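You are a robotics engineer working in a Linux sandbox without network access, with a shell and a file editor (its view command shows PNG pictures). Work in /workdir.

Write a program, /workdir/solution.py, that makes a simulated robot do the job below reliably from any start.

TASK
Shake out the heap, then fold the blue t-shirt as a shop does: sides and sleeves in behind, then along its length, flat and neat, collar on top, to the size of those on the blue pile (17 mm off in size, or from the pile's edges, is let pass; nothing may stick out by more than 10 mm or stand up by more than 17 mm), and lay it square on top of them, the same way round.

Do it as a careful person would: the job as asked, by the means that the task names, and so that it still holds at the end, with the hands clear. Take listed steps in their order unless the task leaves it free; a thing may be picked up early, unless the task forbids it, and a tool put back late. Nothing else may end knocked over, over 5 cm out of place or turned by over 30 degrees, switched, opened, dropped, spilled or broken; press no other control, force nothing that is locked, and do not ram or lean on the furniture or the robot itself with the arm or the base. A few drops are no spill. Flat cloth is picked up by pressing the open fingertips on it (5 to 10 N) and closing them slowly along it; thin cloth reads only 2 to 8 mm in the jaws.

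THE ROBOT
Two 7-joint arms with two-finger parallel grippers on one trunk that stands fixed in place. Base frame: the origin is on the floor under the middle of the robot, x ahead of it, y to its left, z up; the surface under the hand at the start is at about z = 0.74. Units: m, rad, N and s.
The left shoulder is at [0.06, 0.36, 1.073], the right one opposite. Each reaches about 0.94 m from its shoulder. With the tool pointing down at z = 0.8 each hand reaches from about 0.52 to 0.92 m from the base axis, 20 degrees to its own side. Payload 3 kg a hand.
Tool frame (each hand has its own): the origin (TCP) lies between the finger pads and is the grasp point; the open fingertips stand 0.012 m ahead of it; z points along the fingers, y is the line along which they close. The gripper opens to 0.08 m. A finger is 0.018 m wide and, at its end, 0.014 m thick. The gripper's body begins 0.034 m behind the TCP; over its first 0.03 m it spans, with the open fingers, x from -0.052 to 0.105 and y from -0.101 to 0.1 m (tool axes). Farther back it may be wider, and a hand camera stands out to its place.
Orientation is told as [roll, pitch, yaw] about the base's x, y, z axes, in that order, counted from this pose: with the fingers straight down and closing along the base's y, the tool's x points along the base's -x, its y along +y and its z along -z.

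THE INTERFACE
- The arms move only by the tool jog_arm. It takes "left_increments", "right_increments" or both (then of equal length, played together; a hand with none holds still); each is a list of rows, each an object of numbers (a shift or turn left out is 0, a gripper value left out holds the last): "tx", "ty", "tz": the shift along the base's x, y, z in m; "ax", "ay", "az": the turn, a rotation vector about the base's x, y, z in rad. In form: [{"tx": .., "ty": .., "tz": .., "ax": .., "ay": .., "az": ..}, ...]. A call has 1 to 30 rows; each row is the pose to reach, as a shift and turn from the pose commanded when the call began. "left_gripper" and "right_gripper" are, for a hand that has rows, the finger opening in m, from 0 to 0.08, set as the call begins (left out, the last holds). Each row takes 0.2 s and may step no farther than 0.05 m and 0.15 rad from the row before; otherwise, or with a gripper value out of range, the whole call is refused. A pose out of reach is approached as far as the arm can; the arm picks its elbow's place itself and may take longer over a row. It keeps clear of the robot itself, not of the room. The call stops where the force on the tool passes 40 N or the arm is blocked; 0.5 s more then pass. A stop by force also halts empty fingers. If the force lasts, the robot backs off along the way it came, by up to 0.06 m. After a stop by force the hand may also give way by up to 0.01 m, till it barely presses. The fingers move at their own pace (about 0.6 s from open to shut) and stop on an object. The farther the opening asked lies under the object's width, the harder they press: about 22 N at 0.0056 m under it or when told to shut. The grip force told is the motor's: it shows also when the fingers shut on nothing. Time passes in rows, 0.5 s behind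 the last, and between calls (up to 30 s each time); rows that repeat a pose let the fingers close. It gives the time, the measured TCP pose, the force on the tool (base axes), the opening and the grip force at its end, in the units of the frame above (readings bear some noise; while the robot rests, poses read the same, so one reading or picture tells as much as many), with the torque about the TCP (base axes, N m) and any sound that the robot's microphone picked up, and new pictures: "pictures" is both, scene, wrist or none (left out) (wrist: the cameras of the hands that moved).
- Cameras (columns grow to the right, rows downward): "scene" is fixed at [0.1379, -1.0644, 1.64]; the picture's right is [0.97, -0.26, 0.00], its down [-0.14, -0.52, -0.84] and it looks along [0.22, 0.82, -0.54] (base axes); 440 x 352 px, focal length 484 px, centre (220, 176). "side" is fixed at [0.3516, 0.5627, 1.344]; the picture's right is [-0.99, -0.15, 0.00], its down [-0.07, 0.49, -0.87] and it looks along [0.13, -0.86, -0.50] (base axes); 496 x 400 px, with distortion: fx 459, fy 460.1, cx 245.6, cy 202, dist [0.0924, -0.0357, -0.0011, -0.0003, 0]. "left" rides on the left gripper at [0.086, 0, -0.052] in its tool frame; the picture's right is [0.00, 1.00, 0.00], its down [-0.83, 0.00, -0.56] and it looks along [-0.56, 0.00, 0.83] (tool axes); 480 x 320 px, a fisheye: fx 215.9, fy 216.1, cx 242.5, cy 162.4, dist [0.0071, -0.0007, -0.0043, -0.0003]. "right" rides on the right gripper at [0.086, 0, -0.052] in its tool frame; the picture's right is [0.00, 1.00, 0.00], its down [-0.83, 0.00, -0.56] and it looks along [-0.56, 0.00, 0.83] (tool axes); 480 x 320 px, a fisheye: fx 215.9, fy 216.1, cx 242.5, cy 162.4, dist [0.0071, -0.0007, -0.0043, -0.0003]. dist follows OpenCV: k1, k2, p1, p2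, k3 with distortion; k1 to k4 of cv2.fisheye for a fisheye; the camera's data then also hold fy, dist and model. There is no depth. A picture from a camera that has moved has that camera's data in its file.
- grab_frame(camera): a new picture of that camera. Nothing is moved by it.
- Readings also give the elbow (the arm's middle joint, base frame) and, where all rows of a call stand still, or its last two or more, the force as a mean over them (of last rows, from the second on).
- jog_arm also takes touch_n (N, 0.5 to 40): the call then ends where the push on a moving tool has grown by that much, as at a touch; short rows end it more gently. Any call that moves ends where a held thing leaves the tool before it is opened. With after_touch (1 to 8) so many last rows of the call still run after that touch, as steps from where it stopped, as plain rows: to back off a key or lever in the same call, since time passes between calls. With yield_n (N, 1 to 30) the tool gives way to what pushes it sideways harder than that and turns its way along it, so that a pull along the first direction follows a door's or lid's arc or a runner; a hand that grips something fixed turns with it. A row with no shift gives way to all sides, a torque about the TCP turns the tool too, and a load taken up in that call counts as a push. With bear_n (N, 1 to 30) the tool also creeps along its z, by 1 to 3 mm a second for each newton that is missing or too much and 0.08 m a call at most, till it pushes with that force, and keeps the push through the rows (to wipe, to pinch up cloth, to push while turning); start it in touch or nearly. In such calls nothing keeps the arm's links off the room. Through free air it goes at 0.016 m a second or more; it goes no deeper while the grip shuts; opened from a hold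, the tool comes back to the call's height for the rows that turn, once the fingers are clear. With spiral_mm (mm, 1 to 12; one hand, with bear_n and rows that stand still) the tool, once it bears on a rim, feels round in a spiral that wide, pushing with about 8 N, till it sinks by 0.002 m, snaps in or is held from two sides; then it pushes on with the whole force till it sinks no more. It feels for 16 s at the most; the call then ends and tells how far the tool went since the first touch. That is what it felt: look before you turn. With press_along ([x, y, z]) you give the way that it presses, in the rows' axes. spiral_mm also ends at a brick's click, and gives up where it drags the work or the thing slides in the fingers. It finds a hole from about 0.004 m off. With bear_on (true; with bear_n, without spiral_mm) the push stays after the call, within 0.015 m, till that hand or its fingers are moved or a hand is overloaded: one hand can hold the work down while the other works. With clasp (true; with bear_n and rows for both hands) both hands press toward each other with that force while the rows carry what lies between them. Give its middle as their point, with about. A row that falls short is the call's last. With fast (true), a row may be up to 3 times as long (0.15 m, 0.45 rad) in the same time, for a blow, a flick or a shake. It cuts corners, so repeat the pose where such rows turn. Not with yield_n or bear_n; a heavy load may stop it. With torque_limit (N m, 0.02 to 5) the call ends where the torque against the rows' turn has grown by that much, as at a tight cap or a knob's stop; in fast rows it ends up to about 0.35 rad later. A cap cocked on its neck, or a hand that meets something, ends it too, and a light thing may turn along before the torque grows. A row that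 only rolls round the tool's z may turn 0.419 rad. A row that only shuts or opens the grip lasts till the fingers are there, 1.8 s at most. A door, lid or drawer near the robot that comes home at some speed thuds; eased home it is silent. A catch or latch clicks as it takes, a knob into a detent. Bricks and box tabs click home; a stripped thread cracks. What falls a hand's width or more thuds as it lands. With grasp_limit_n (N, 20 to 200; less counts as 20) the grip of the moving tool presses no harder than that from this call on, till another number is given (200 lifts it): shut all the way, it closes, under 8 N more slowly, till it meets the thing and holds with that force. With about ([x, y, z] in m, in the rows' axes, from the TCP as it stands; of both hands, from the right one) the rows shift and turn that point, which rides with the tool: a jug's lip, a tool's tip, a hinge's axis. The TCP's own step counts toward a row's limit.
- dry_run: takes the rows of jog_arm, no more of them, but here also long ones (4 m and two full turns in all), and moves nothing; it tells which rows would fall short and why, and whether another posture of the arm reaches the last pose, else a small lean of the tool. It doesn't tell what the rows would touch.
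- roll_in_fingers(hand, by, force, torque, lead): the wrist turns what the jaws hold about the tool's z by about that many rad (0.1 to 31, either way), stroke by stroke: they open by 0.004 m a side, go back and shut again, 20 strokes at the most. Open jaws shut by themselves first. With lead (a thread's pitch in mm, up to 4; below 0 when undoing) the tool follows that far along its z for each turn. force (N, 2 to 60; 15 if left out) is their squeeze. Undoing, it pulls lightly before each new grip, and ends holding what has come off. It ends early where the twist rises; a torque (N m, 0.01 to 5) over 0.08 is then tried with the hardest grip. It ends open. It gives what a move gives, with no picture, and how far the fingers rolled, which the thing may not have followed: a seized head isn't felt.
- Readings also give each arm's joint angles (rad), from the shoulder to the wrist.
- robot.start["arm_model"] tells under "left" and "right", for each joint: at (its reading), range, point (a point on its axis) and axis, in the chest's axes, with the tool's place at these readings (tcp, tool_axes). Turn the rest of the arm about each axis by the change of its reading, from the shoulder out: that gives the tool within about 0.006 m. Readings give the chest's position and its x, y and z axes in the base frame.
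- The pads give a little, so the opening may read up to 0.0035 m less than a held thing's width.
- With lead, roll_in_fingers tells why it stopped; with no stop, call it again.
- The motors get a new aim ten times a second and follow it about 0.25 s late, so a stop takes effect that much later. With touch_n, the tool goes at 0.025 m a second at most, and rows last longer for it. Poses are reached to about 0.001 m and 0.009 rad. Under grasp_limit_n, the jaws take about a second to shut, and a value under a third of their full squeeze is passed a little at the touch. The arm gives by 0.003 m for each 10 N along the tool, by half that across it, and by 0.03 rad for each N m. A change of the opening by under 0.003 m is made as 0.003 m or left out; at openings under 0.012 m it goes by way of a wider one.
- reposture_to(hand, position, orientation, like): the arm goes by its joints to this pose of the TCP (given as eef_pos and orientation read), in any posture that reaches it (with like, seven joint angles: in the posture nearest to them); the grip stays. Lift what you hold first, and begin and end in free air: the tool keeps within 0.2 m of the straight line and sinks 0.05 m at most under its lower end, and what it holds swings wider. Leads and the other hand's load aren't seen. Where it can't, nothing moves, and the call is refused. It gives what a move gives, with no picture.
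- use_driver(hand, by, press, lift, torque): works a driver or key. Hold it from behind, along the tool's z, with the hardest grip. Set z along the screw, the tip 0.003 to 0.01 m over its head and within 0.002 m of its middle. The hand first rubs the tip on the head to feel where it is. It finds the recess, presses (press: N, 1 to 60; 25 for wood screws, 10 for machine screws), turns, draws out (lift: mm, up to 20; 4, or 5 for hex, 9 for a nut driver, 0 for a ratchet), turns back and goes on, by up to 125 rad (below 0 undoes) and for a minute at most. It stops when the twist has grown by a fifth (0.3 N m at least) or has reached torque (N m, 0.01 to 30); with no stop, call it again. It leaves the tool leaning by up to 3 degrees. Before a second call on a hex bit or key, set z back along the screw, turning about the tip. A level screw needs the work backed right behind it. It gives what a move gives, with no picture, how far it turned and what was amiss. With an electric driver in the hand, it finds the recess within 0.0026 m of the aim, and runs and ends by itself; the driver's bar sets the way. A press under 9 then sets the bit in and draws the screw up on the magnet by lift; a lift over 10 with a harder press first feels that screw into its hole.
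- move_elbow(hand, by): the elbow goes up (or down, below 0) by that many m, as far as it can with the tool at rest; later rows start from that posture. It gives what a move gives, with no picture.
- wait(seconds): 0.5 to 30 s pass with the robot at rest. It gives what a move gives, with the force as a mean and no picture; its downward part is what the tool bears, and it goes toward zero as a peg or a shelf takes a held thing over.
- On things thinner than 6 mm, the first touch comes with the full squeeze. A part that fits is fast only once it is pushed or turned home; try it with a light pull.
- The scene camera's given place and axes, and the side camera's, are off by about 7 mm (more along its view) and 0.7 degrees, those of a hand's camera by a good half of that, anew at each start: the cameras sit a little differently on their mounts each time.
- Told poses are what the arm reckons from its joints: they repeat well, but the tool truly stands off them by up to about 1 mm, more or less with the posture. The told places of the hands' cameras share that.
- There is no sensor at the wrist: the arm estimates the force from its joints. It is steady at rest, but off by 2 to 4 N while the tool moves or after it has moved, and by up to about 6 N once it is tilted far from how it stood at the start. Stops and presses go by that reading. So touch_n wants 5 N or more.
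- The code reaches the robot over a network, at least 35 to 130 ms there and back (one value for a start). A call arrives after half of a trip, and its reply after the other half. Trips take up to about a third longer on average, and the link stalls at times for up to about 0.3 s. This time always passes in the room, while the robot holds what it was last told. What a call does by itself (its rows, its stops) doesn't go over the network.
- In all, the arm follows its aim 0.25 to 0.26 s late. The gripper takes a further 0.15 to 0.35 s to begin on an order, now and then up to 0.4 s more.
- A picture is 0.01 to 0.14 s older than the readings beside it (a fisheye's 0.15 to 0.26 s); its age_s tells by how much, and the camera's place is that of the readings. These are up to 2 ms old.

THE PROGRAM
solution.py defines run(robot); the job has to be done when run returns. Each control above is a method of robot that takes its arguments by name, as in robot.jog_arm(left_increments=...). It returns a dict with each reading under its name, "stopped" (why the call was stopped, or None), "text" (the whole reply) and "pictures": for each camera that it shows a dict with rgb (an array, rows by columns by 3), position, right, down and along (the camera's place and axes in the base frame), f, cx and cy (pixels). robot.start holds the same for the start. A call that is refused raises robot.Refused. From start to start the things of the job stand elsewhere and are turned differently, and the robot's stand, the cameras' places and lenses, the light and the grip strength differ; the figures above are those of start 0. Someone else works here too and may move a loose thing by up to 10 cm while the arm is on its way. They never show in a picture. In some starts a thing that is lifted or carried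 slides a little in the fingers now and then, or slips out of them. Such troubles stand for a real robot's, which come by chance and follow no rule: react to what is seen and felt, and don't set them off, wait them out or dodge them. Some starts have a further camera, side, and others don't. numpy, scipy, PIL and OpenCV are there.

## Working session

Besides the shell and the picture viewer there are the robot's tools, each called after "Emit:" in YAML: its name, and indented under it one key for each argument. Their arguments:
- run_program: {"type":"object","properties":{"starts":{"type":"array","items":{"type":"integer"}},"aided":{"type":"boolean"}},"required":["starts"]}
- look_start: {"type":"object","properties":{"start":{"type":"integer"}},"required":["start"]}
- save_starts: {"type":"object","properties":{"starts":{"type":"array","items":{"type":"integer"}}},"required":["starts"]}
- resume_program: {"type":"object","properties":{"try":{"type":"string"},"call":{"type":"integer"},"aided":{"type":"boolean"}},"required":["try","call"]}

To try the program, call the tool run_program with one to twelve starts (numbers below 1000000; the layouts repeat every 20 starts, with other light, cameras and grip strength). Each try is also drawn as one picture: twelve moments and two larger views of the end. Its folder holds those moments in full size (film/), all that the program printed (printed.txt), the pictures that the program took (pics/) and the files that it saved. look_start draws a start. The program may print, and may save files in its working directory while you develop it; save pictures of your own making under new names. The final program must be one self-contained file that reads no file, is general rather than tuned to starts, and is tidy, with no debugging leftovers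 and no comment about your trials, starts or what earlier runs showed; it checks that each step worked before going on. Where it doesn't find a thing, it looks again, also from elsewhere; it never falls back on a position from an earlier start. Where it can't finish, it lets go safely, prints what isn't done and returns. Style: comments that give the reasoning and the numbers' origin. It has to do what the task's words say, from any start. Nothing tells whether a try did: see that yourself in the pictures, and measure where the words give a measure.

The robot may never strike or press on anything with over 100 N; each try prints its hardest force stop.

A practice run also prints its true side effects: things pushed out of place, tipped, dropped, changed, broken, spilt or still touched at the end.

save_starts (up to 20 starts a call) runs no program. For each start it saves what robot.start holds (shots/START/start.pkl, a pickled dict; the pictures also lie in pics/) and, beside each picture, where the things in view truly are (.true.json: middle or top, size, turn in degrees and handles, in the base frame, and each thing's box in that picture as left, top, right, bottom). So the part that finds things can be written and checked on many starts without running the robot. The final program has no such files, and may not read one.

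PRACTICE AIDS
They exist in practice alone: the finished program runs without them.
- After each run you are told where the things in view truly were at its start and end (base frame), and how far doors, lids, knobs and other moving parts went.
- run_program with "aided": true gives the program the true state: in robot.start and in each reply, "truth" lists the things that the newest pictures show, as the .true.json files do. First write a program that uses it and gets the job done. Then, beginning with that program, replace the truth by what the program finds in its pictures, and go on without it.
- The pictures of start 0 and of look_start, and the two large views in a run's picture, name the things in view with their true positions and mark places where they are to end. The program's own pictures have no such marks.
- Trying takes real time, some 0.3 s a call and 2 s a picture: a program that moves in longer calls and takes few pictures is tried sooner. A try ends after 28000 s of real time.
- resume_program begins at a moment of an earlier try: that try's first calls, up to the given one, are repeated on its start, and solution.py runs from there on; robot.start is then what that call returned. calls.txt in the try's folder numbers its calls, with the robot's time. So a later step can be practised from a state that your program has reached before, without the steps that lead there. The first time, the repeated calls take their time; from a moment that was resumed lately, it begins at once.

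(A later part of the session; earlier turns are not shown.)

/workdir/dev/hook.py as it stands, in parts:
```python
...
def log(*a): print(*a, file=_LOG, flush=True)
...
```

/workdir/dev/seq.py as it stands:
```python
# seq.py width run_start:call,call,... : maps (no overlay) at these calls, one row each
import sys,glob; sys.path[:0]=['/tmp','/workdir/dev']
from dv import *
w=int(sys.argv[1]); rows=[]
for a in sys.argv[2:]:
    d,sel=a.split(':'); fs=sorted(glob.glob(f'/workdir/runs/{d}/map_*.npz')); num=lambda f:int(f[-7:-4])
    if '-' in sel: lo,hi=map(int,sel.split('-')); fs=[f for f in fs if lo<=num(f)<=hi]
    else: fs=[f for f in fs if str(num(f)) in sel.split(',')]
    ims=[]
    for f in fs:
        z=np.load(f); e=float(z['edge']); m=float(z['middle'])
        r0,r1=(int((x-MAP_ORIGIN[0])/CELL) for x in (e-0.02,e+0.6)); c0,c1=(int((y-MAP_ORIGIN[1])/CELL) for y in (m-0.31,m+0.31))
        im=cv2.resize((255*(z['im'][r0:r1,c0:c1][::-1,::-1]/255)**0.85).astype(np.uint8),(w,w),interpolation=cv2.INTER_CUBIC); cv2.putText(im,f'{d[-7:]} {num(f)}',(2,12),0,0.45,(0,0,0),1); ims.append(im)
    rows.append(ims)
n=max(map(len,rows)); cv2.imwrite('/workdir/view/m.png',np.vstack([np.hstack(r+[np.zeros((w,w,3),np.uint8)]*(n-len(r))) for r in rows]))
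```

View /workdir/view/m.png

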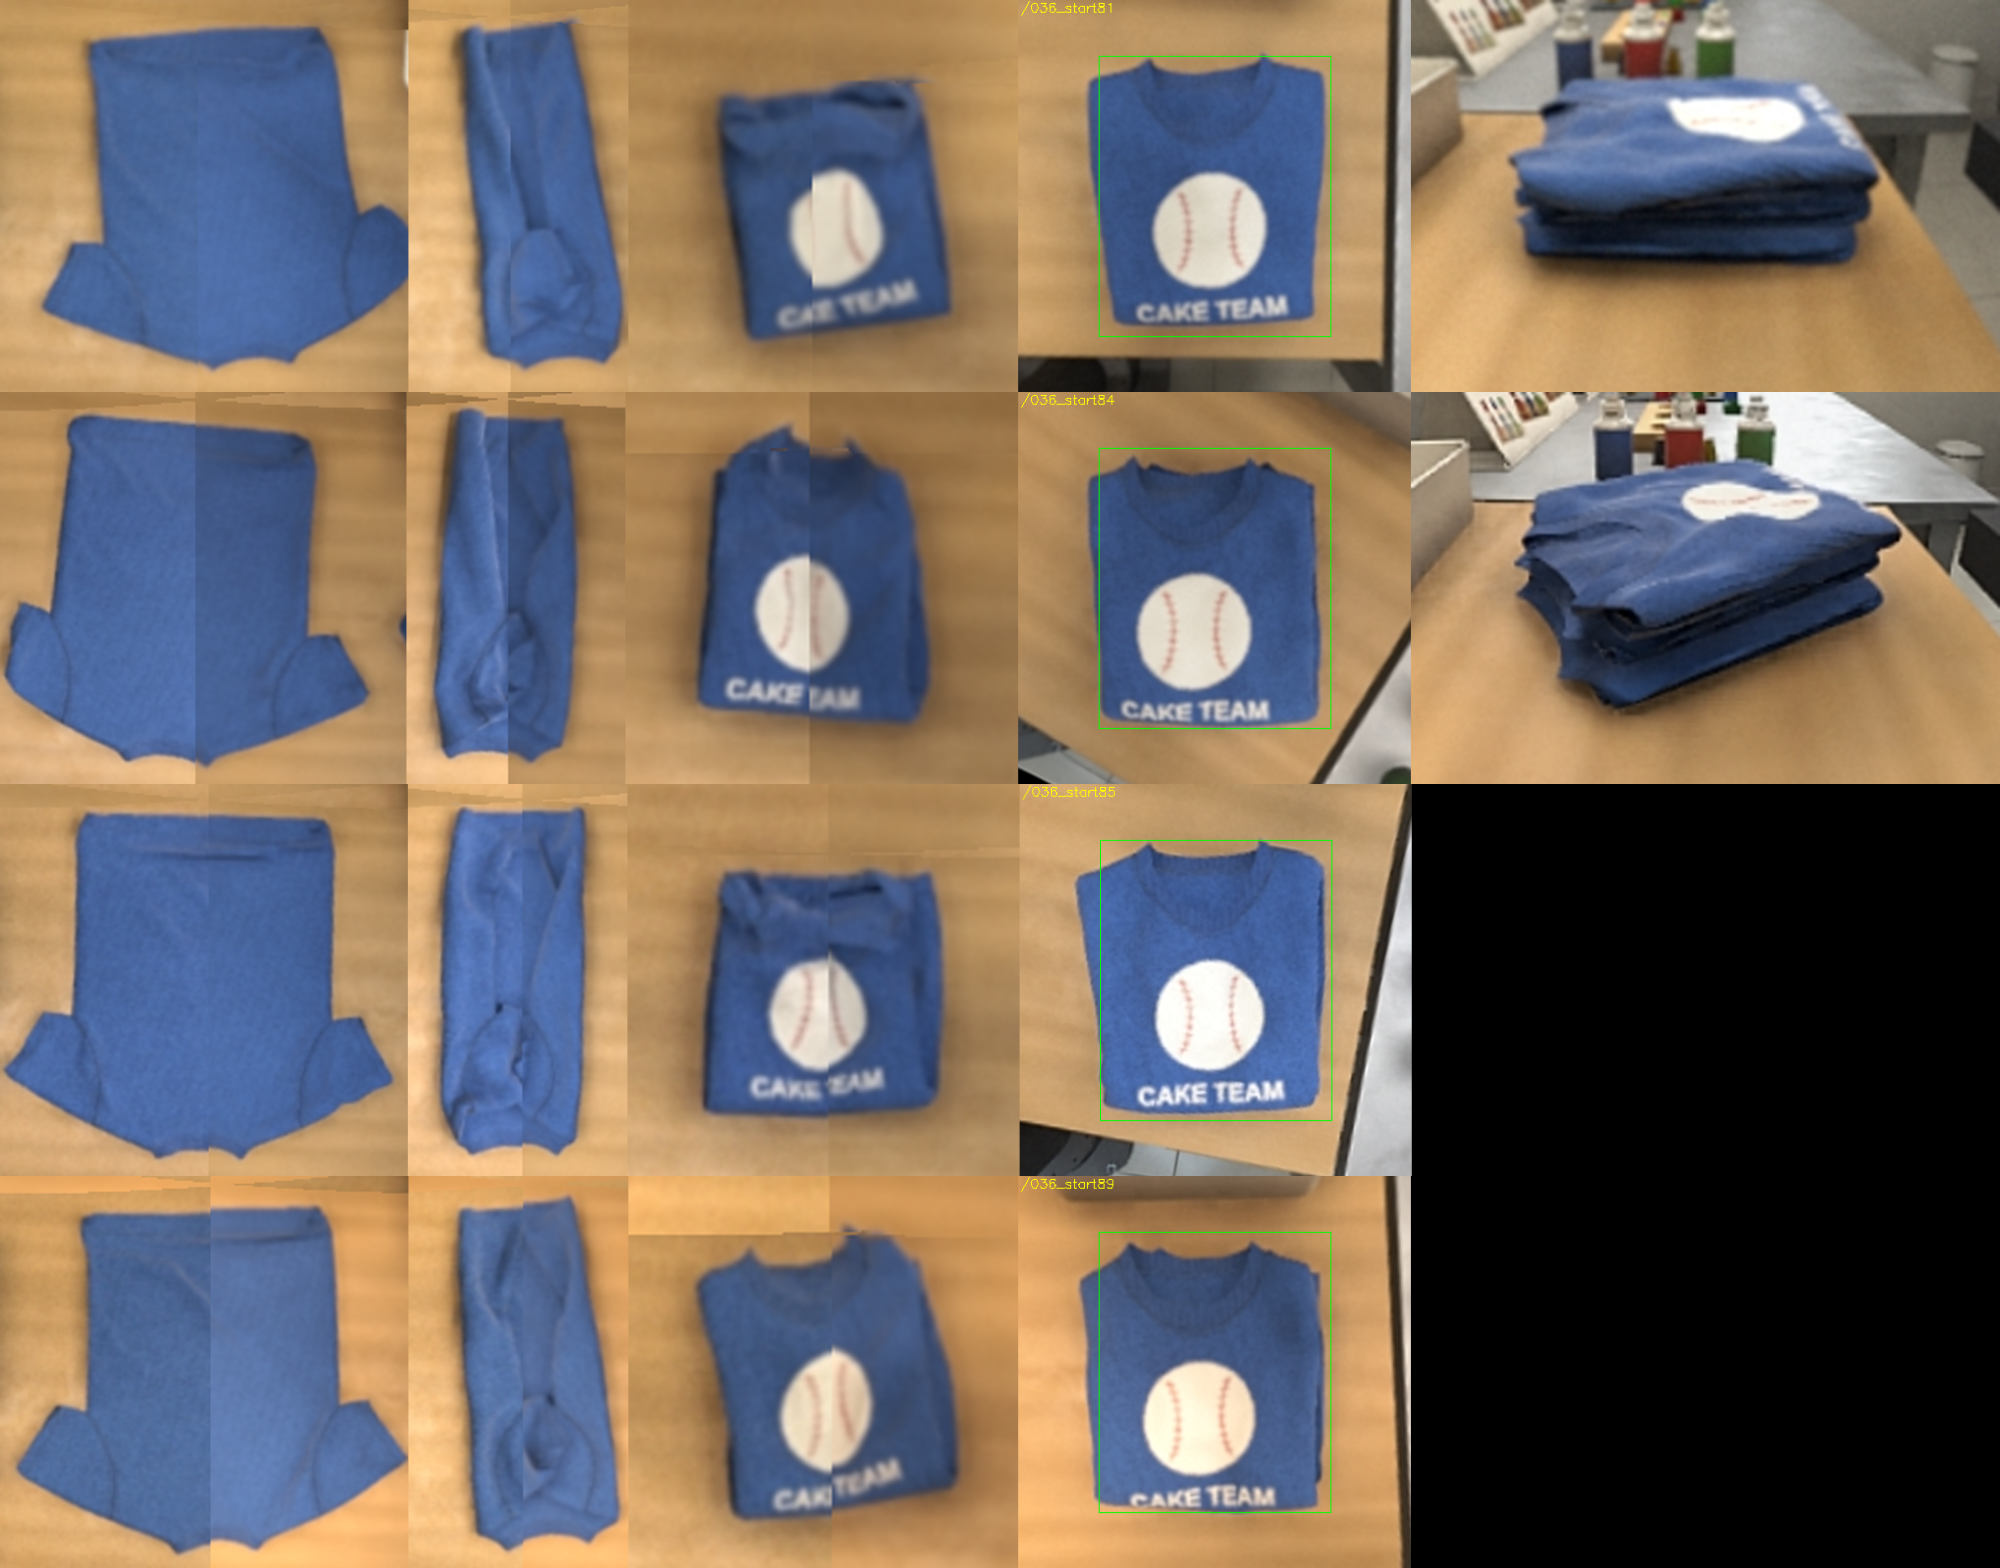

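```bash
cd /workdir; python3 dev/seq.py 250 036_start81:230-282 036_start88:170-246 036_start89:98-148 036_start80:118-165 036_start84:250-305 036_start82:283-357
```

```text
(no output)
```

View /workdir/view/m.png

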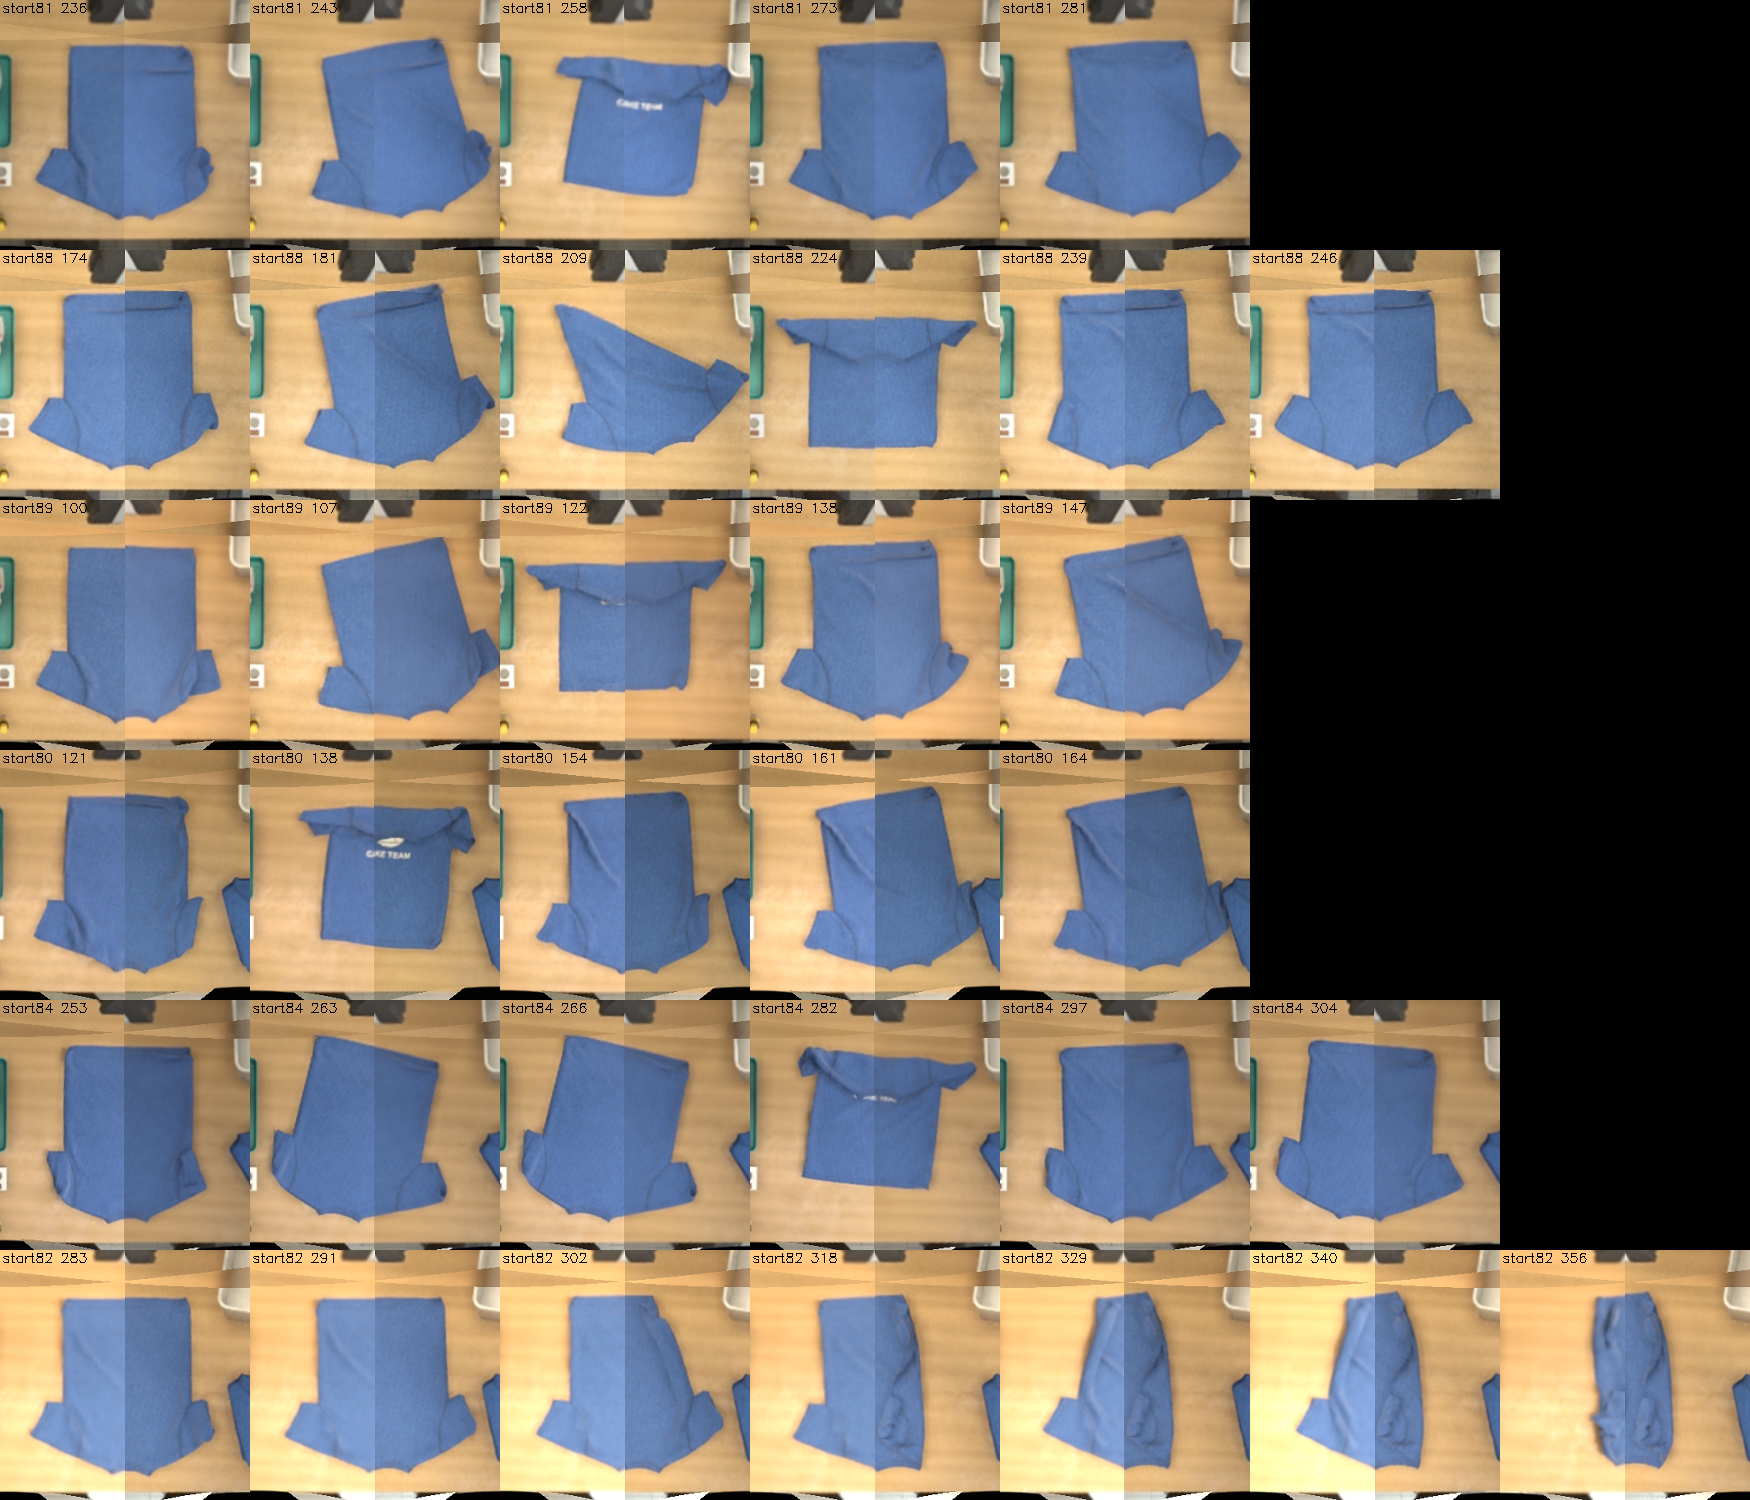

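```bash
cd /workdir; awk '/>>> fold_side at call 318/,/fold_sides at call 356/' runs/036_start82/log.txt | grep -vE '^      Q|snap' | cut -c1-220; echo; awk '/>>> fold_side at call 107/,/fold_sides at call 175/' runs/036_start84/log.txt | grep -E 'FLANK|OVER|FRAME|>>>' | cut -c1-200; echo;  awk '/>>> fold_side at call 246/,/fold_sides at call 315/' runs/036_start88/log.txt | grep -E 'FLANK|OVER|FRAME|>>>' | cut -c1-200; python3 dev/seq.py 330 036_start84:107-176 036_start88:246-316 036_start82:474-541
```

```text
>>> fold_side at call 318 t=598.3
[319] go<approach<pinch  t=600.4 real=5519 L[0.714, 0.14, 0.93, 0.068, -0.003, -0.0] w=0.0304 F=[0.0, 0.4, -0.6] R[0.45, -0.42, 1.08, 0.007, 0.001, 0.003] w=0.0297 F=[-1.1, 0.7, -1.3] 
[320] bear_down<pinch<fold_over  t=602.0 real=5524 L[0.716, 0.142, 0.76, 0.079, 0.0, 0.0] w=0.0304 F=[1.1, 0.6, -1.4] 
[321] bear_down<pinch<fold_over  t=603.4 real=5535 L[0.716, 0.142, 0.754, 0.077, 0.003, -0.003] w=0.0304 F=[0.4, 2.8, 6.7] 
[322] pinch<fold_over<fold_hem  t=608.9 real=5571 L[0.716, 0.141, 0.754, 0.077, 0.009, -0.008] w=0.0038 F=[-0.5, 1.2, 8.1] 
[323] arc<fold_over<fold_hem  t=612.7 real=5594 L[0.709, 0.051, 0.764, 0.077, -0.003, 0.005] w=0.0038 F=[0.1, 0.8, 1.5] 
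[324] release<fold_over<fold_hem  t=613.9 real=5601 L[0.709, 0.051, 0.763, 0.075, -0.009, 0.004] w=0.0297 F=[0.7, 0.2, 0.2] 
[325] release<fold_over<fold_hem  t=615.7 real=5611 L[0.71, 0.037, 0.833, 0.077, -0.009, 0.004] w=0.0297 F=[0.5, 0.8, -1.6] 
    OVER tip [-152, 3] home [-157, 3] line 99 end [-39, 26] yaw off 0
[326] rise<go<look  t=616.7 real=5613 L[0.71, 0.037, 0.931, 0.075, -0.009, 0.002] w=0.0297 F=[0.6, 0.5, -2.4] 
[327] go<look<track  t=619.2 real=5615 L[0.561, 0.32, 1.143, -0.003, -0.312, 0.001] w=0.0794 F=[-0.9, -0.7, -0.3] R[0.562, -0.28, 1.144, 0.004, -0.313, -0.001] w=0.0801 F=[-0.3, 1.3, -1.6] 
=== look at call 329 area=0.0925
    FRAME 329 [742, 6] 4.6 [1, -1]
    FLANK 1 [52, 62, 70, 77, 81, 82, 82, 83, 82, 82, 81, 79, 77, 70]
    FLANK -1 [84, 89, 93, 106, 116, 128, 137, 147, 202, 222, 243, 226, 176, 112]
>>> push_in at call 329 t=619.2 -1
[330] go<approach<push_in  t=622.2 real=5620 L[0.474, 0.232, 1.012, -2.373, -0.114, 0.003] w=0.0252 F=[1.3, 1.3, 0.7] R[0.493, -0.367, 1.105, -0.0, -0.121, 0.002] w=0.0248 F=[-0.4, 1.4, -1.5] 
[331] go<approach<push_in  t=624.0 real=5621 L[0.421, 0.178, 0.931, -3.836, -0.003, 0.003] w=0.0252 F=[0.5, 0.7, -0.4] R[0.45, -0.419, 1.08, 0.0, -0.003, -0.003] w=0.0248 F=[0.3, 0.3, -0.4] 
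[332] bear_down<push_in<fold_side  t=625.6 real=5624 L[0.421, 0.176, 0.758, -3.843, -0.005, 0.005] w=0.0252 F=[0.6, 0.0, -0.5] 
[333] bear_down<push_in<fold_side  t=627.0 real=5630 L[0.421, 0.176, 0.754, -3.843, -0.003, 0.003] w=0.0252 F=[-0.2, 0.4, 5.4] 
[334] push_in<fold_side<fold_sides  t=628.2 real=5636 L[0.422, 0.161, 0.755, -3.843, -0.002, 0.004] w=0.0252 F=[0.5, 3.2, 3.1] 
[335] push_in<fold_side<fold_sides  t=630.1 real=5641 L[0.423, 0.16, 0.822, -3.852, -0.002, 0.002] w=0.0252 F=[-0.5, 0.3, -1.1] 
[336] rise<go<look  t=631.1 real=5642 L[0.423, 0.16, 0.931, -3.85, 0.0, 0.0] w=0.0252 F=[1.4, 0.8, -1.4] 
[337] go<look<track  t=633.2 real=5644 L[0.508, 0.259, 1.062, -1.473, -0.193, 0.0] w=0.0801 F=[-0.5, -0.8, -1.6] R[0.519, -0.334, 1.119, -0.003, -0.185, -0.001] w=0.0801 F=[-1.0, 0.7, -1.7] 
[338] go<look<track  t=635.2 real=5645 L[0.562, 0.32, 1.144, -0.005, -0.313, -0.0] w=0.0801 F=[0.6, -1.1, -0.7] R[0.562, -0.279, 1.144, 0.003, -0.318, 0.001] w=0.0801 F=[-0.9, -0.9, -1.0] 
=== look at call 340 area=0.0923
    FRAME 340 [742, 5] 4.6 [1, -1]
    FLANK 1 [54, 62, 71, 77, 81, 82, 82, 83, 82, 82, 82, 79, 77, 68]
    FLANK -1 [86, 91, 95, 106, 118, 129, 137, 148, 200, 223, 235, 224, 172, 115]
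[341] go<approach<pinch  t=637.7 real=5651 L[0.422, 0.145, 0.929, -0.442, -0.36, 0.175] w=0.0304 F=[0.0, 0.4, 1.7] R[0.45, -0.421, 1.08, -0.0, 0.0, 0.002] w=0.0301 F=[-1.6, -0.3, -1.5] 
[342] bear_down<pinch<fold_over  t=639.3 real=5655 L[0.424, 0.144, 0.76, -0.443, -0.362, 0.17] w=0.0304 F=[1.5, 1.2, 1.3] 
[343] bear_down<pinch<fold_over  t=640.7 real=5665 L[0.423, 0.145, 0.757, -0.445, -0.357, 0.168] w=0.0304 F=[2.7, -0.3, 5.0] 
[344] pinch<fold_over<fold_side  t=646.2 real=5705 L[0.422, 0.145, 0.757, -0.446, -0.358, 0.166] w=0.0046 F=[0.9, -0.9, 8.1] 
[345] arc<fold_over<fold_side  t=650.0 real=5730 L[0.423, 0.014, 0.776, -0.438, -0.004, -0.001] w=0.0042 F=[0.6, 0.6, 0.5] 
[346] release<fold_over<fold_side  t=655.6 real=5764 L[0.423, 0.014, 0.776, -0.44, -0.004, -0.001] w=0.0304 F=[0.3, 0.8, 0.5] 
[347] release<fold_over<fold_side  t=657.6 real=5776 L[0.424, -0.001, 0.846, -0.438, -0.004, -0.001] w=0.0304 F=[0.9, 0.3, -1.6] 
    OVER tip [-235, 318] home [-244, 316] line 104 end [-20, 317] yaw off -30
[348] smooth_tip<fold_side<fold_sides  t=658.8 real=5778 L[0.424, -0.001, 0.846, -0.438, -0.004, -0.001] w=0.0 F=[0.6, 0.3, -1.4] 
[349] bear_down<smooth_tip<fold_side  t=659.7 real=5781 L[0.423, 0.009, 0.77, -0.44, -0.001, 0.004] w=0.0 F=[0.1, 0.6, -0.8] 
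[350] bear_down<smooth_tip<fold_side  t=661.1 real=5791 L[0.424, 0.009, 0.762, -0.438, 0.001, 0.003] w=0.0 F=[0.6, 0.7, 0.4] 
[351] smooth_tip<fold_side<fold_sides  t=662.9 real=5804 L[0.424, 0.009, 0.76, -0.44, 0.003, 0.006] w=0.0395 F=[0.3, 0.1, 4.3] 
[352] smooth_tip<fold_side<fold_sides  t=663.9 real=5810 L[0.424, 0.01, 0.827, -0.438, 0.002, 0.004] w=0.0399 F=[1.7, 0.0, -1.9] 
[353] rise<go<look  t=664.9 real=5812 L[0.423, 0.01, 0.93, -0.438, 0.002, 0.004] w=0.0399 F=[0.0, 1.0, -1.3] 
[354] go<look<track  t=666.6 real=5814 L[0.562, 0.32, 1.144, -0.004, -0.316, -0.006] w=0.0801 F=[0.3, -0.2, -1.0] R[0.562, -0.279, 1.144, -0.002, -0.312, -0.004] w=0.0801 F=[-0.8, 1.1, -1.3] 
=== look at call 356 area=0.0732
    FRAME 356 [747, 2] 3.6 [1, -1]
    FLANK 1 [49, 57, 67, 75, 80, 82, 84, 85, 83, 83, 82, 82, 80, 72]
    FLANK -1 [87, 93, 97, 103, 105, 103, 104, 102, 96, 100, 117, 102, 98, 95]
!!! require at call 356: the shirt is not folded to the pile's width
!!! fold_sides at call 356: the shirt is not folded to the pile's width

>>> fold_side at call 107 t=188.6
    OVER tip [152, 14] home [157, 14] line 99 end [35, 38] yaw off 0
    FRAME 119 [743, 47] 2.3 [1]
    FLANK 1 [86, 91, 96, 103, 109, 116, 125, 136, 200, 223, 241, 218, 184, 135]
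    FLANK -1 [150, 153, 157, 158, 159, 160, 159, 160, 206, 217, 238, 241, 184, 123]
>>> push_in at call 119 t=211.1 1
    OVER tip [240, 309] home [245, 316] line 99 end [-47, 327] yaw off 0
    FRAME 136 [744, 47] 2.6 [1]
    FLANK 1 [83, 86, 87, 85, 82, 83, 83, 84, 84, 86, 88, 88, 87, 82]
    FLANK -1 [152, 153, 156, 158, 159, 160, 160, 159, 207, 216, 240, 244, 185, 125]
>>> fold_side at call 136 t=240.2
    OVER tip [-138, -6] home [-157, -6] line 97 end [-30, 19] yaw off 0
    FRAME 148 [746, 59] 4.6 [1, -1]
    FLANK 1 [76, 81, 84, 83, 82, 84, 86, 86, 87, 87, 88, 88, 86, 78]
    FLANK -1 [71, 77, 84, 98, 111, 123, 133, 144, 202, 231, 240, 198, 160, 115]
>>> push_in at call 148 t=258.0 -1
    FRAME 158 [746, 59] 4.6 [1, -1]
    FLANK 1 [76, 82, 83, 82, 82, 84, 86, 86, 86, 87, 88, 88, 86, 80]
    FLANK -1 [69, 77, 84, 98, 110, 123, 135, 170, 188, 217, 220, 180, 154, 115]
    OVER tip [-222, 299] home [-245, 316] line 97 end [43, 326] yaw off 0
    FRAME 175 [746, 58] 4.5 [1, -1]
    FLANK 1 [76, 81, 83, 82, 82, 84, 85, 86, 86, 87, 88, 88, 86, 78]
    FLANK -1 [71, 78, 84, 86, 89, 93, 94, 95, 93, 94, 99, 101, 102, 101]

>>> fold_side at call 246 t=480.2
    OVER tip [139, -1] home [157, -1] line 100 end [36, 25] yaw off 0
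    FRAME 257 [793, 68] 1.0 [1]
    FLANK 1 [78, 85, 95, 108, 117, 127, 136, 144, 201, 225, 238, 206, 171, 129]
    FLANK -1 [159, 159, 156, 156, 157, 159, 160, 160, 207, 227, 246, 244, 197, 135]
>>> push_in at call 257 t=501.7 1
    OVER tip [238, 311] home [241, 316] line 100 end [-40, 324] yaw off 0
    FRAME 273 [794, 68] 2.5 [1]
    FLANK 1 [74, 76, 76, 78, 80, 82, 82, 83, 84, 84, 86, 87, 87, 81]
    FLANK -1 [157, 160, 157, 157, 158, 159, 159, 160, 207, 229, 246, 242, 196, 129]
>>> fold_side at call 273 t=530.0
    OVER tip [-154, 2] home [-157, 2] line 100 end [-39, 23] yaw off 0
    FRAME 287 [797, 74] 3.4 [1, -1]
    FLANK 1 [69, 73, 75, 77, 80, 82, 83, 84, 85, 85, 85, 87, 86, 80]
    FLANK -1 [86, 90, 97, 103, 117, 129, 139, 150, 208, 232, 243, 223, 178, 124]
>>> push_in at call 287 t=553.4 -1
    FRAME 299 [797, 74] 3.5 [1, -1]
    FLANK 1 [69, 72, 74, 78, 80, 83, 83, 84, 85, 85, 85, 86, 86, 80]
    FLANK -1 [85, 89, 97, 105, 117, 129, 138, 142, 164, 182, 193, 173, 130, 110]
    OVER tip [-193, 310] home [-245, 316] line 100 end [43, 328] yaw off 0
    FRAME 315 [798, 74] 3.3 [1, -1]
    FLANK 1 [70, 72, 74, 76, 80, 83, 83, 84, 84, 85, 86, 87, 85, 80]
    FLANK -1 [85, 89, 95, 96, 98, 98, 97, 97, 96, 97, 99, 100, 100, 101]
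```

View /workdir/view/m.png

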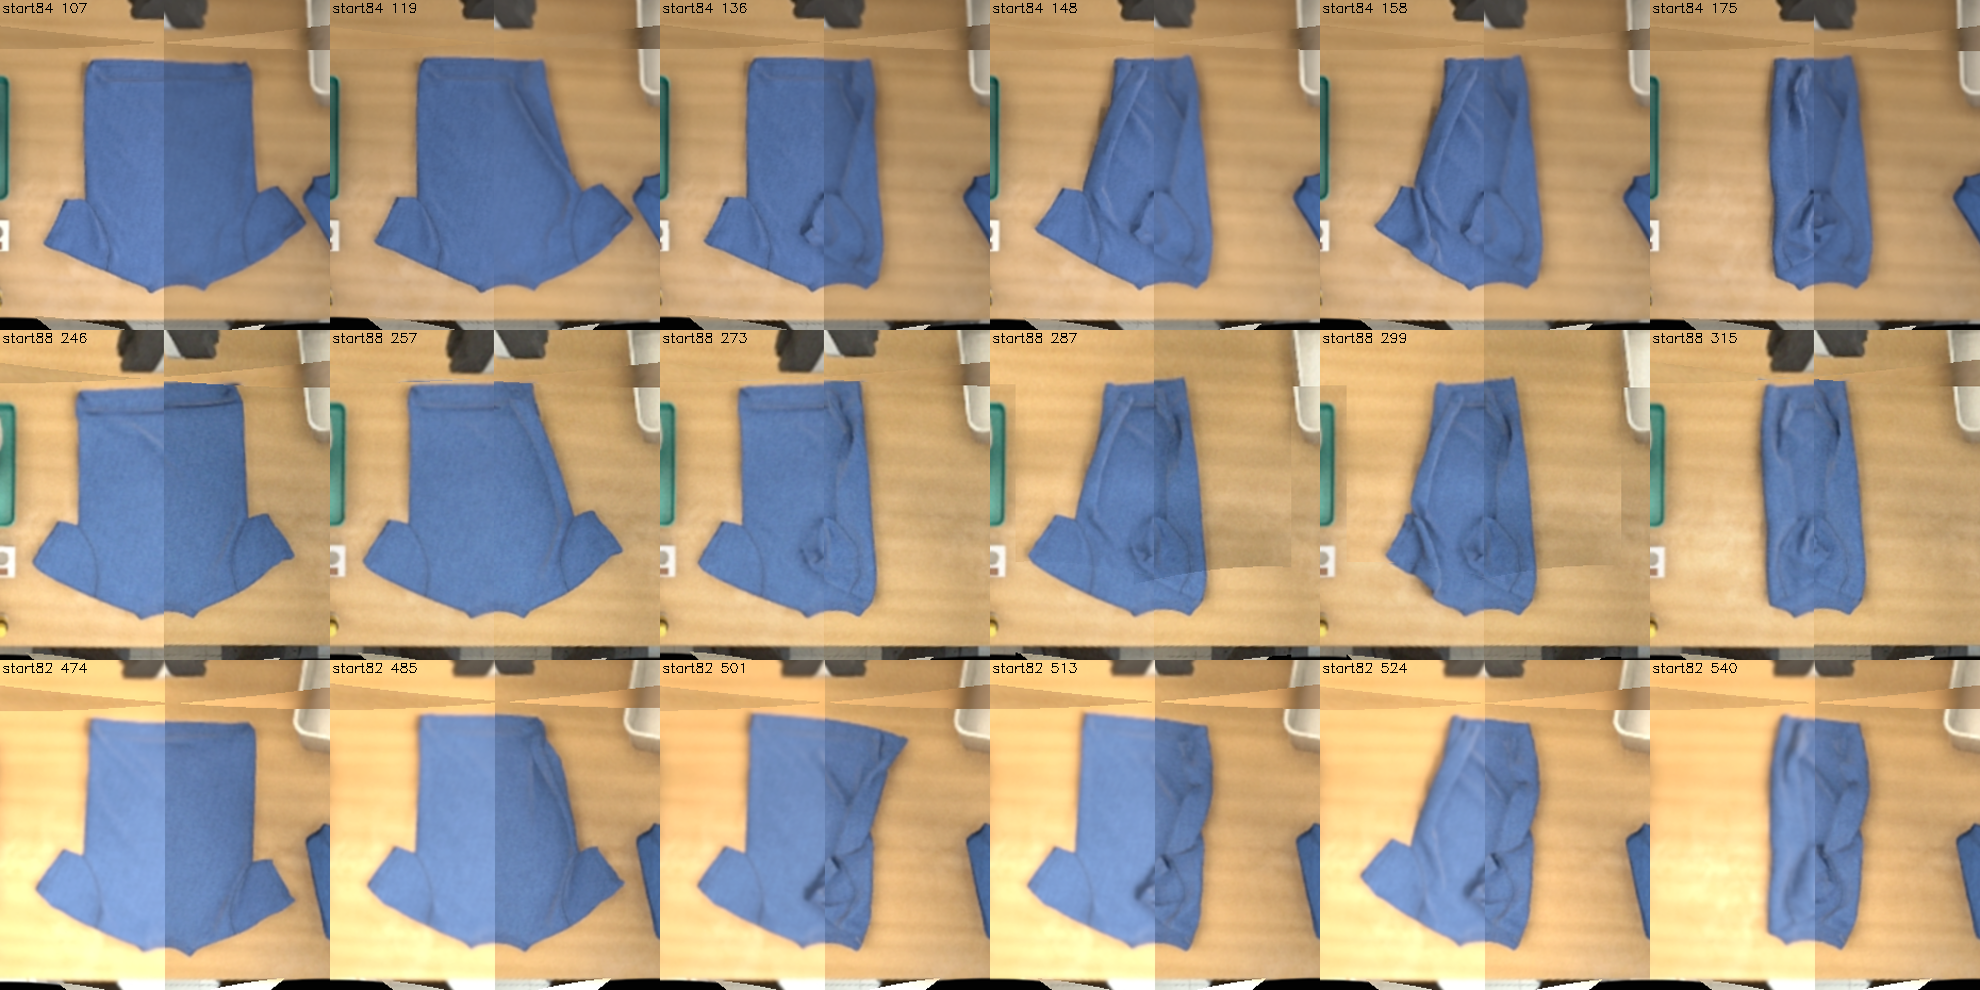

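```bash
cd /workdir; cat > dev/t_cuff.py <<'EOF'
import glob,re,numpy as np
R=[]
for d in sorted(glob.glob('runs/03[4-6]_start*')):
    L=open(d+'/log.txt').read().split('\n')
    for i,l in enumerate(L):
        m=re.match(r'\s+OVER tip (\[.*?\]) home (\[.*?\]) line (\d+) end (\[.*?\]) yaw off (\S+)',l)
        if not m: continue
        tip,home,line,end,yaw=[eval(x) for x in m.groups()]
        if home[1]<200: continue
        s=int(np.sign(home[0]))
        F=[eval(x.split(' ',6)[-1]) for x in L[i:i+60] if x.startswith(f'    FLANK {s} ')]
        if not F: continue
        F=F[0]; w=[re.search(r' w=(\S+)',x)[1] for x in L[i-14:i] if '] pinch<fold_over' in x]
        pre=[eval(x.split(' ',6)[-1]) for x in L[:i] if x.startswith(f'    FLANK {s} ')][-1]
        R.append((s,d[5:8],d[-2:],abs(tip[0]),tip[1],abs(home[0]),line,-s*end[0],end[1],yaw,w[-1] if w else '',pre[7],F[7]-line,F[9]-line,(F[11]+F[12])/2-line))
print('s run st tip tipv home line end endv yaw w pre | mid arm sh')
for r in sorted(R): print(*['%6s'%x for x in r])
for s in (1,-1):
    for run in ('034','035','036'):
        A=np.array([r[-3:] for r in R if r[0]==s and r[1]==run and r[7]>0 and r[5]>228],float); print(s,run,len(A),np.median(A,0),A.std(0).round(1))
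EOF
python3 dev/t_cuff.py
```

```text
s run st tip tipv home line end endv yaw w pre | mid arm sh
    -1    034     40    228    305    243     96     50    336    -30  0.003    176    -21    -24  -26.5
    -1    034     42    203    302    244     95     47    335    -30 0.0027    156    -12    -15  -14.5
    -1    034     43    210    314    245    103     32    333      0 0.0026    134    -10    -12   -5.0
    -1    034     44    242    318    245    111     22    334     30 0.0034    159    -26    -22  -14.0
    -1    034     47    205    311    245    102     41    334    -30 0.0035    138    -17    -21  -27.5
    -1    034     50    227    307    245    105     34    337      0 0.0027    139    -22    -19  -11.5
    -1    034     53    186    308    245     95     55    334    -30 0.0026    123    -10    -16  -23.5
    -1    034     53    225    309    245    100     38    335    -30 0.0026    138     -5    -10  -10.0
    -1    035     61    164    341    215     99     20    326    -30 0.0041    152    -14    -21  -33.5
    -1    035     65    213    307    245     93     46    327    -30 0.0033    143    -21    -25  -26.0
    -1    035     67    207    303    243     94     55    329    -30 0.0031    166    -14    -15  -16.0
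    -1    035     68    203    301    245     97     44    330      0 0.0037    144    -19    -19  -11.0
    -1    035     70    215    326    243    100     43    326      0 0.0023    157    -13    -16  -14.5
    -1    035     73    201    310    245     91     61    329    -30  0.003    138     -6    -12  -16.5
    -1    035     76    190    307    243     98     48    328      0 0.0027    130    -14    -14  -15.0
    -1    035     79    187    320    244    102     40    328      0 0.0027    132     -8    -10   -7.5
    -1    036     81    245    313    245    101     41    328     30 0.0031    152    -13    -15   -7.0
    -1    036     82    235    318    244    104    -20    317    -30 0.0046    148     -2     -4   -4.0
    -1    036     82    238    306    245    105     35    327    -15 0.0035    144    -12    -17  -12.5
    -1    036     83    220    312    245    105     29    327    -30 0.0043    150    -18    -20  -22.0
    -1    036     84    185    321    217     90     38    327     15  0.003    160    -10    -12  -10.0
    -1    036     84    222    299    245     97     43    326      0 0.0021    170     -2     -3    4.5
    -1    036     85    198    297    245    102     33    329    -15 0.0031    135     -4     -4   -4.0
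    -1    036     86    200    295    240    102     22    328    -15 0.0041    149    -17    -20  -19.0
    -1    036     87    205    305    245     94     55    327      0  0.003    127     -4     -7   -5.0
    -1    036     88    193    310    245    100     43    328      0  0.002    142     -3     -3    0.0
    -1    036     89    204    304    245     94     57    326      0 0.0027    145     -5     -6   -1.5
     1    034     40    243    312    245    100     43    337      0 0.0018    149    -14    -11   -4.0
     1    034     42    245    318    245    100     44    338      0  0.003    156    -17     -8   -4.0
     1    034     43    232    313    235    100     35    336     30 0.0042    145    -17    -16  -17.5
     1    034     44    229    320    239    102     32    334    -30  0.003    137    -26    -22  -19.0
     1    034     47    228    312    235    100     36    335      0  0.003    138    -17    -15  -13.5
     1    034     50    233    299    245    100     45    336      0 0.0021    132    -24    -19  -15.5
     1    034     53    238    313    241    101     38    333      0 0.0041    147    -11     -8   -4.5
     1    034     53    246    324    245    100     44    337      0 0.0035    156    -12    -13  -12.5
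     1    035     61    230    318    232    100     32    329      0 0.0041    150    -13    -12  -13.5
     1    035     65    238    310    245    100     44    329      0 0.0026    145     -9     -6   -5.0
     1    035     67    242    328    245     99     45    329      0 0.0031    151    -10     -9   -8.0
     1    035     68    243    313    245    100     45    330      0 0.0039    155    -14    -11  -10.5
     1    035     70    241    321    241    100     41    330      0  0.003    154    -18    -14  -11.5
     1    035     73    233    336    233    101     31    327      0 0.0027    159     -1     -2   -3.5
     1    035     76    235    307    240    100     40    330      0 0.0042    144    -19    -13   -7.5
     1    035     79    246    312    245    101     46    329     30 0.0038    155    -18    -16  -13.5
     1    036     81    234    298    240     99     42    328      0 0.0036    152    -22    -17  -11.0
     1    036     82    216    321    224     99     26    324      0 0.0038    140    -18    -18  -21.0
     1    036     82    235    301    238     99     38    328      0 0.0038    144    -19    -19  -19.5
     1    036     83    228    302    228    100     23    324     30 0.0032    144    -18    -19  -20.0
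     1    036     84    231    312    245     99     48    323      0 0.0027    138     -7     -5   -5.0
     1    036     84    240    309    245     99     47    327      0 0.0032    136    -15    -13  -11.5
     1    036     85    236    313    242     99     42    327      0 0.0038    142    -15    -16  -18.0
     1    036     86    235    322    240    100     38    327      0 0.0038    141    -14    -14  -18.5
     1    036     87    226    328    233    100     35    323      0 0.0045    149    -10     -9  -10.0
     1    036     88    238    311    241    100     40    324      0 0.0027    144    -17    -16  -13.0
     1    036     89    236    305    243     99     44    328      0 0.0026    141    -13     -9   -5.5
1 034 8 [-17. -14. -13.] [5.  4.7 5.9]
1 035 8 [-13.5  -11.5   -9.25] [5.7 4.3 3.5]
1 036 9 [-15.  -14.  -11.5] [4.2 4.3 5.1]
-1 034 8 [-14.5  -17.5  -14.25] [6.8 4.6 7.7]
-1 035 7 [-14. -15. -15.] [5.  4.6 5.3]
-1 036 9 [-5. -7. -5.] [6.  6.9 8.3]
```

```bash
cd /workdir; python3 dev/seq.py 200 036_start80:28-121 036_start80:164-298 036_start80:314-430 036_start88:316-480 036_start89:313-500 036_start81:84-221 036_start82:113-251
```

```text
(no output)
```

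```bash
cd /workdir; cat >> dev/t_cuff.py <<'EOF'
G=[r for r in R if r[7]>0 and r[5]>215 and r[10]]
Y=np.array([r[-3:] for r in G],float)
feats={'w':[1000*float(r[10])-3.2 for r in G],'yaw-':[min(r[9],0)/30*(r[0]<0) for r in G],'endv':[r[8]-328 for r in G],'short':[245-r[5] for r in G],'side':[r[0] for r in G],'tipv':[r[4]-310 for r in G],'push':[r[5]-r[3] for r in G],'yawabs':[abs(r[9])/30 for r in G]}
for names in (['w'],['w','endv'],['w','endv','yawabs'],['w','endv','yaw-'],['w','endv','yawabs','side'],['w','endv','yawabs','side','short','tipv','push']):
    X=np.c_[np.ones(len(G)),np.array([feats[n] for n in names]).T]; B=np.linalg.lstsq(X,Y,rcond=None)[0]
    print(names,'sd',Y.std(0).round(1),(Y-X@B).std(0).round(1)); print(B.T.round(2))
EOF
python3 dev/t_cuff.py | tail -25
```

```text
 [-13.69  -2.81]
 [-12.3   -4.25]]
['w', 'endv'] sd [6.  5.6 7. ] [5.3 5.  6.3]
[[-12.85  -3.7   -0.56]
 [-13.01  -3.2   -0.39]
 [-11.76  -4.56  -0.31]]
['w', 'endv', 'yawabs'] sd [6.  5.6 7. ] [5.2 4.5 5.4]
[[-12.5   -3.56  -0.52  -1.26]
 [-11.56  -2.62  -0.25  -5.13]
 [ -9.57  -3.67  -0.1   -7.74]]
['w', 'endv', 'yaw-'] sd [6.  5.6 7. ] [5.2 4.8 5.3]
[[-13.15  -3.75  -0.59  -1.74]
 [-12.34  -3.09  -0.31   3.98]
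 [-10.21  -4.29  -0.14   9.13]]
['w', 'endv', 'yawabs', 'side'] sd [6.  5.6 7. ] [5.  4.5 5.4]
[[-11.94  -2.7   -0.47  -2.98  -1.59]
 [-11.61  -2.7   -0.26  -4.96   0.16]
 [ -9.37  -3.38  -0.08  -8.33  -0.55]]
['w', 'endv', 'yawabs', 'side', 'short', 'tipv', 'push'] sd [6.  5.6 7. ] [4.8 4.4 5.2]
[[-1.414e+01 -2.360e+00 -4.700e-01 -2.050e+00 -2.800e-01 -9.000e-02
   1.800e-01  1.100e-01]
 [-1.286e+01 -2.410e+00 -2.800e-01 -4.260e+00  1.090e+00 -1.100e-01
   1.200e-01  7.000e-02]
 [-6.620e+00 -3.450e+00 -1.700e-01 -8.680e+00 -1.960e+00 -1.300e-01
   1.000e-02 -1.100e-01]]
```

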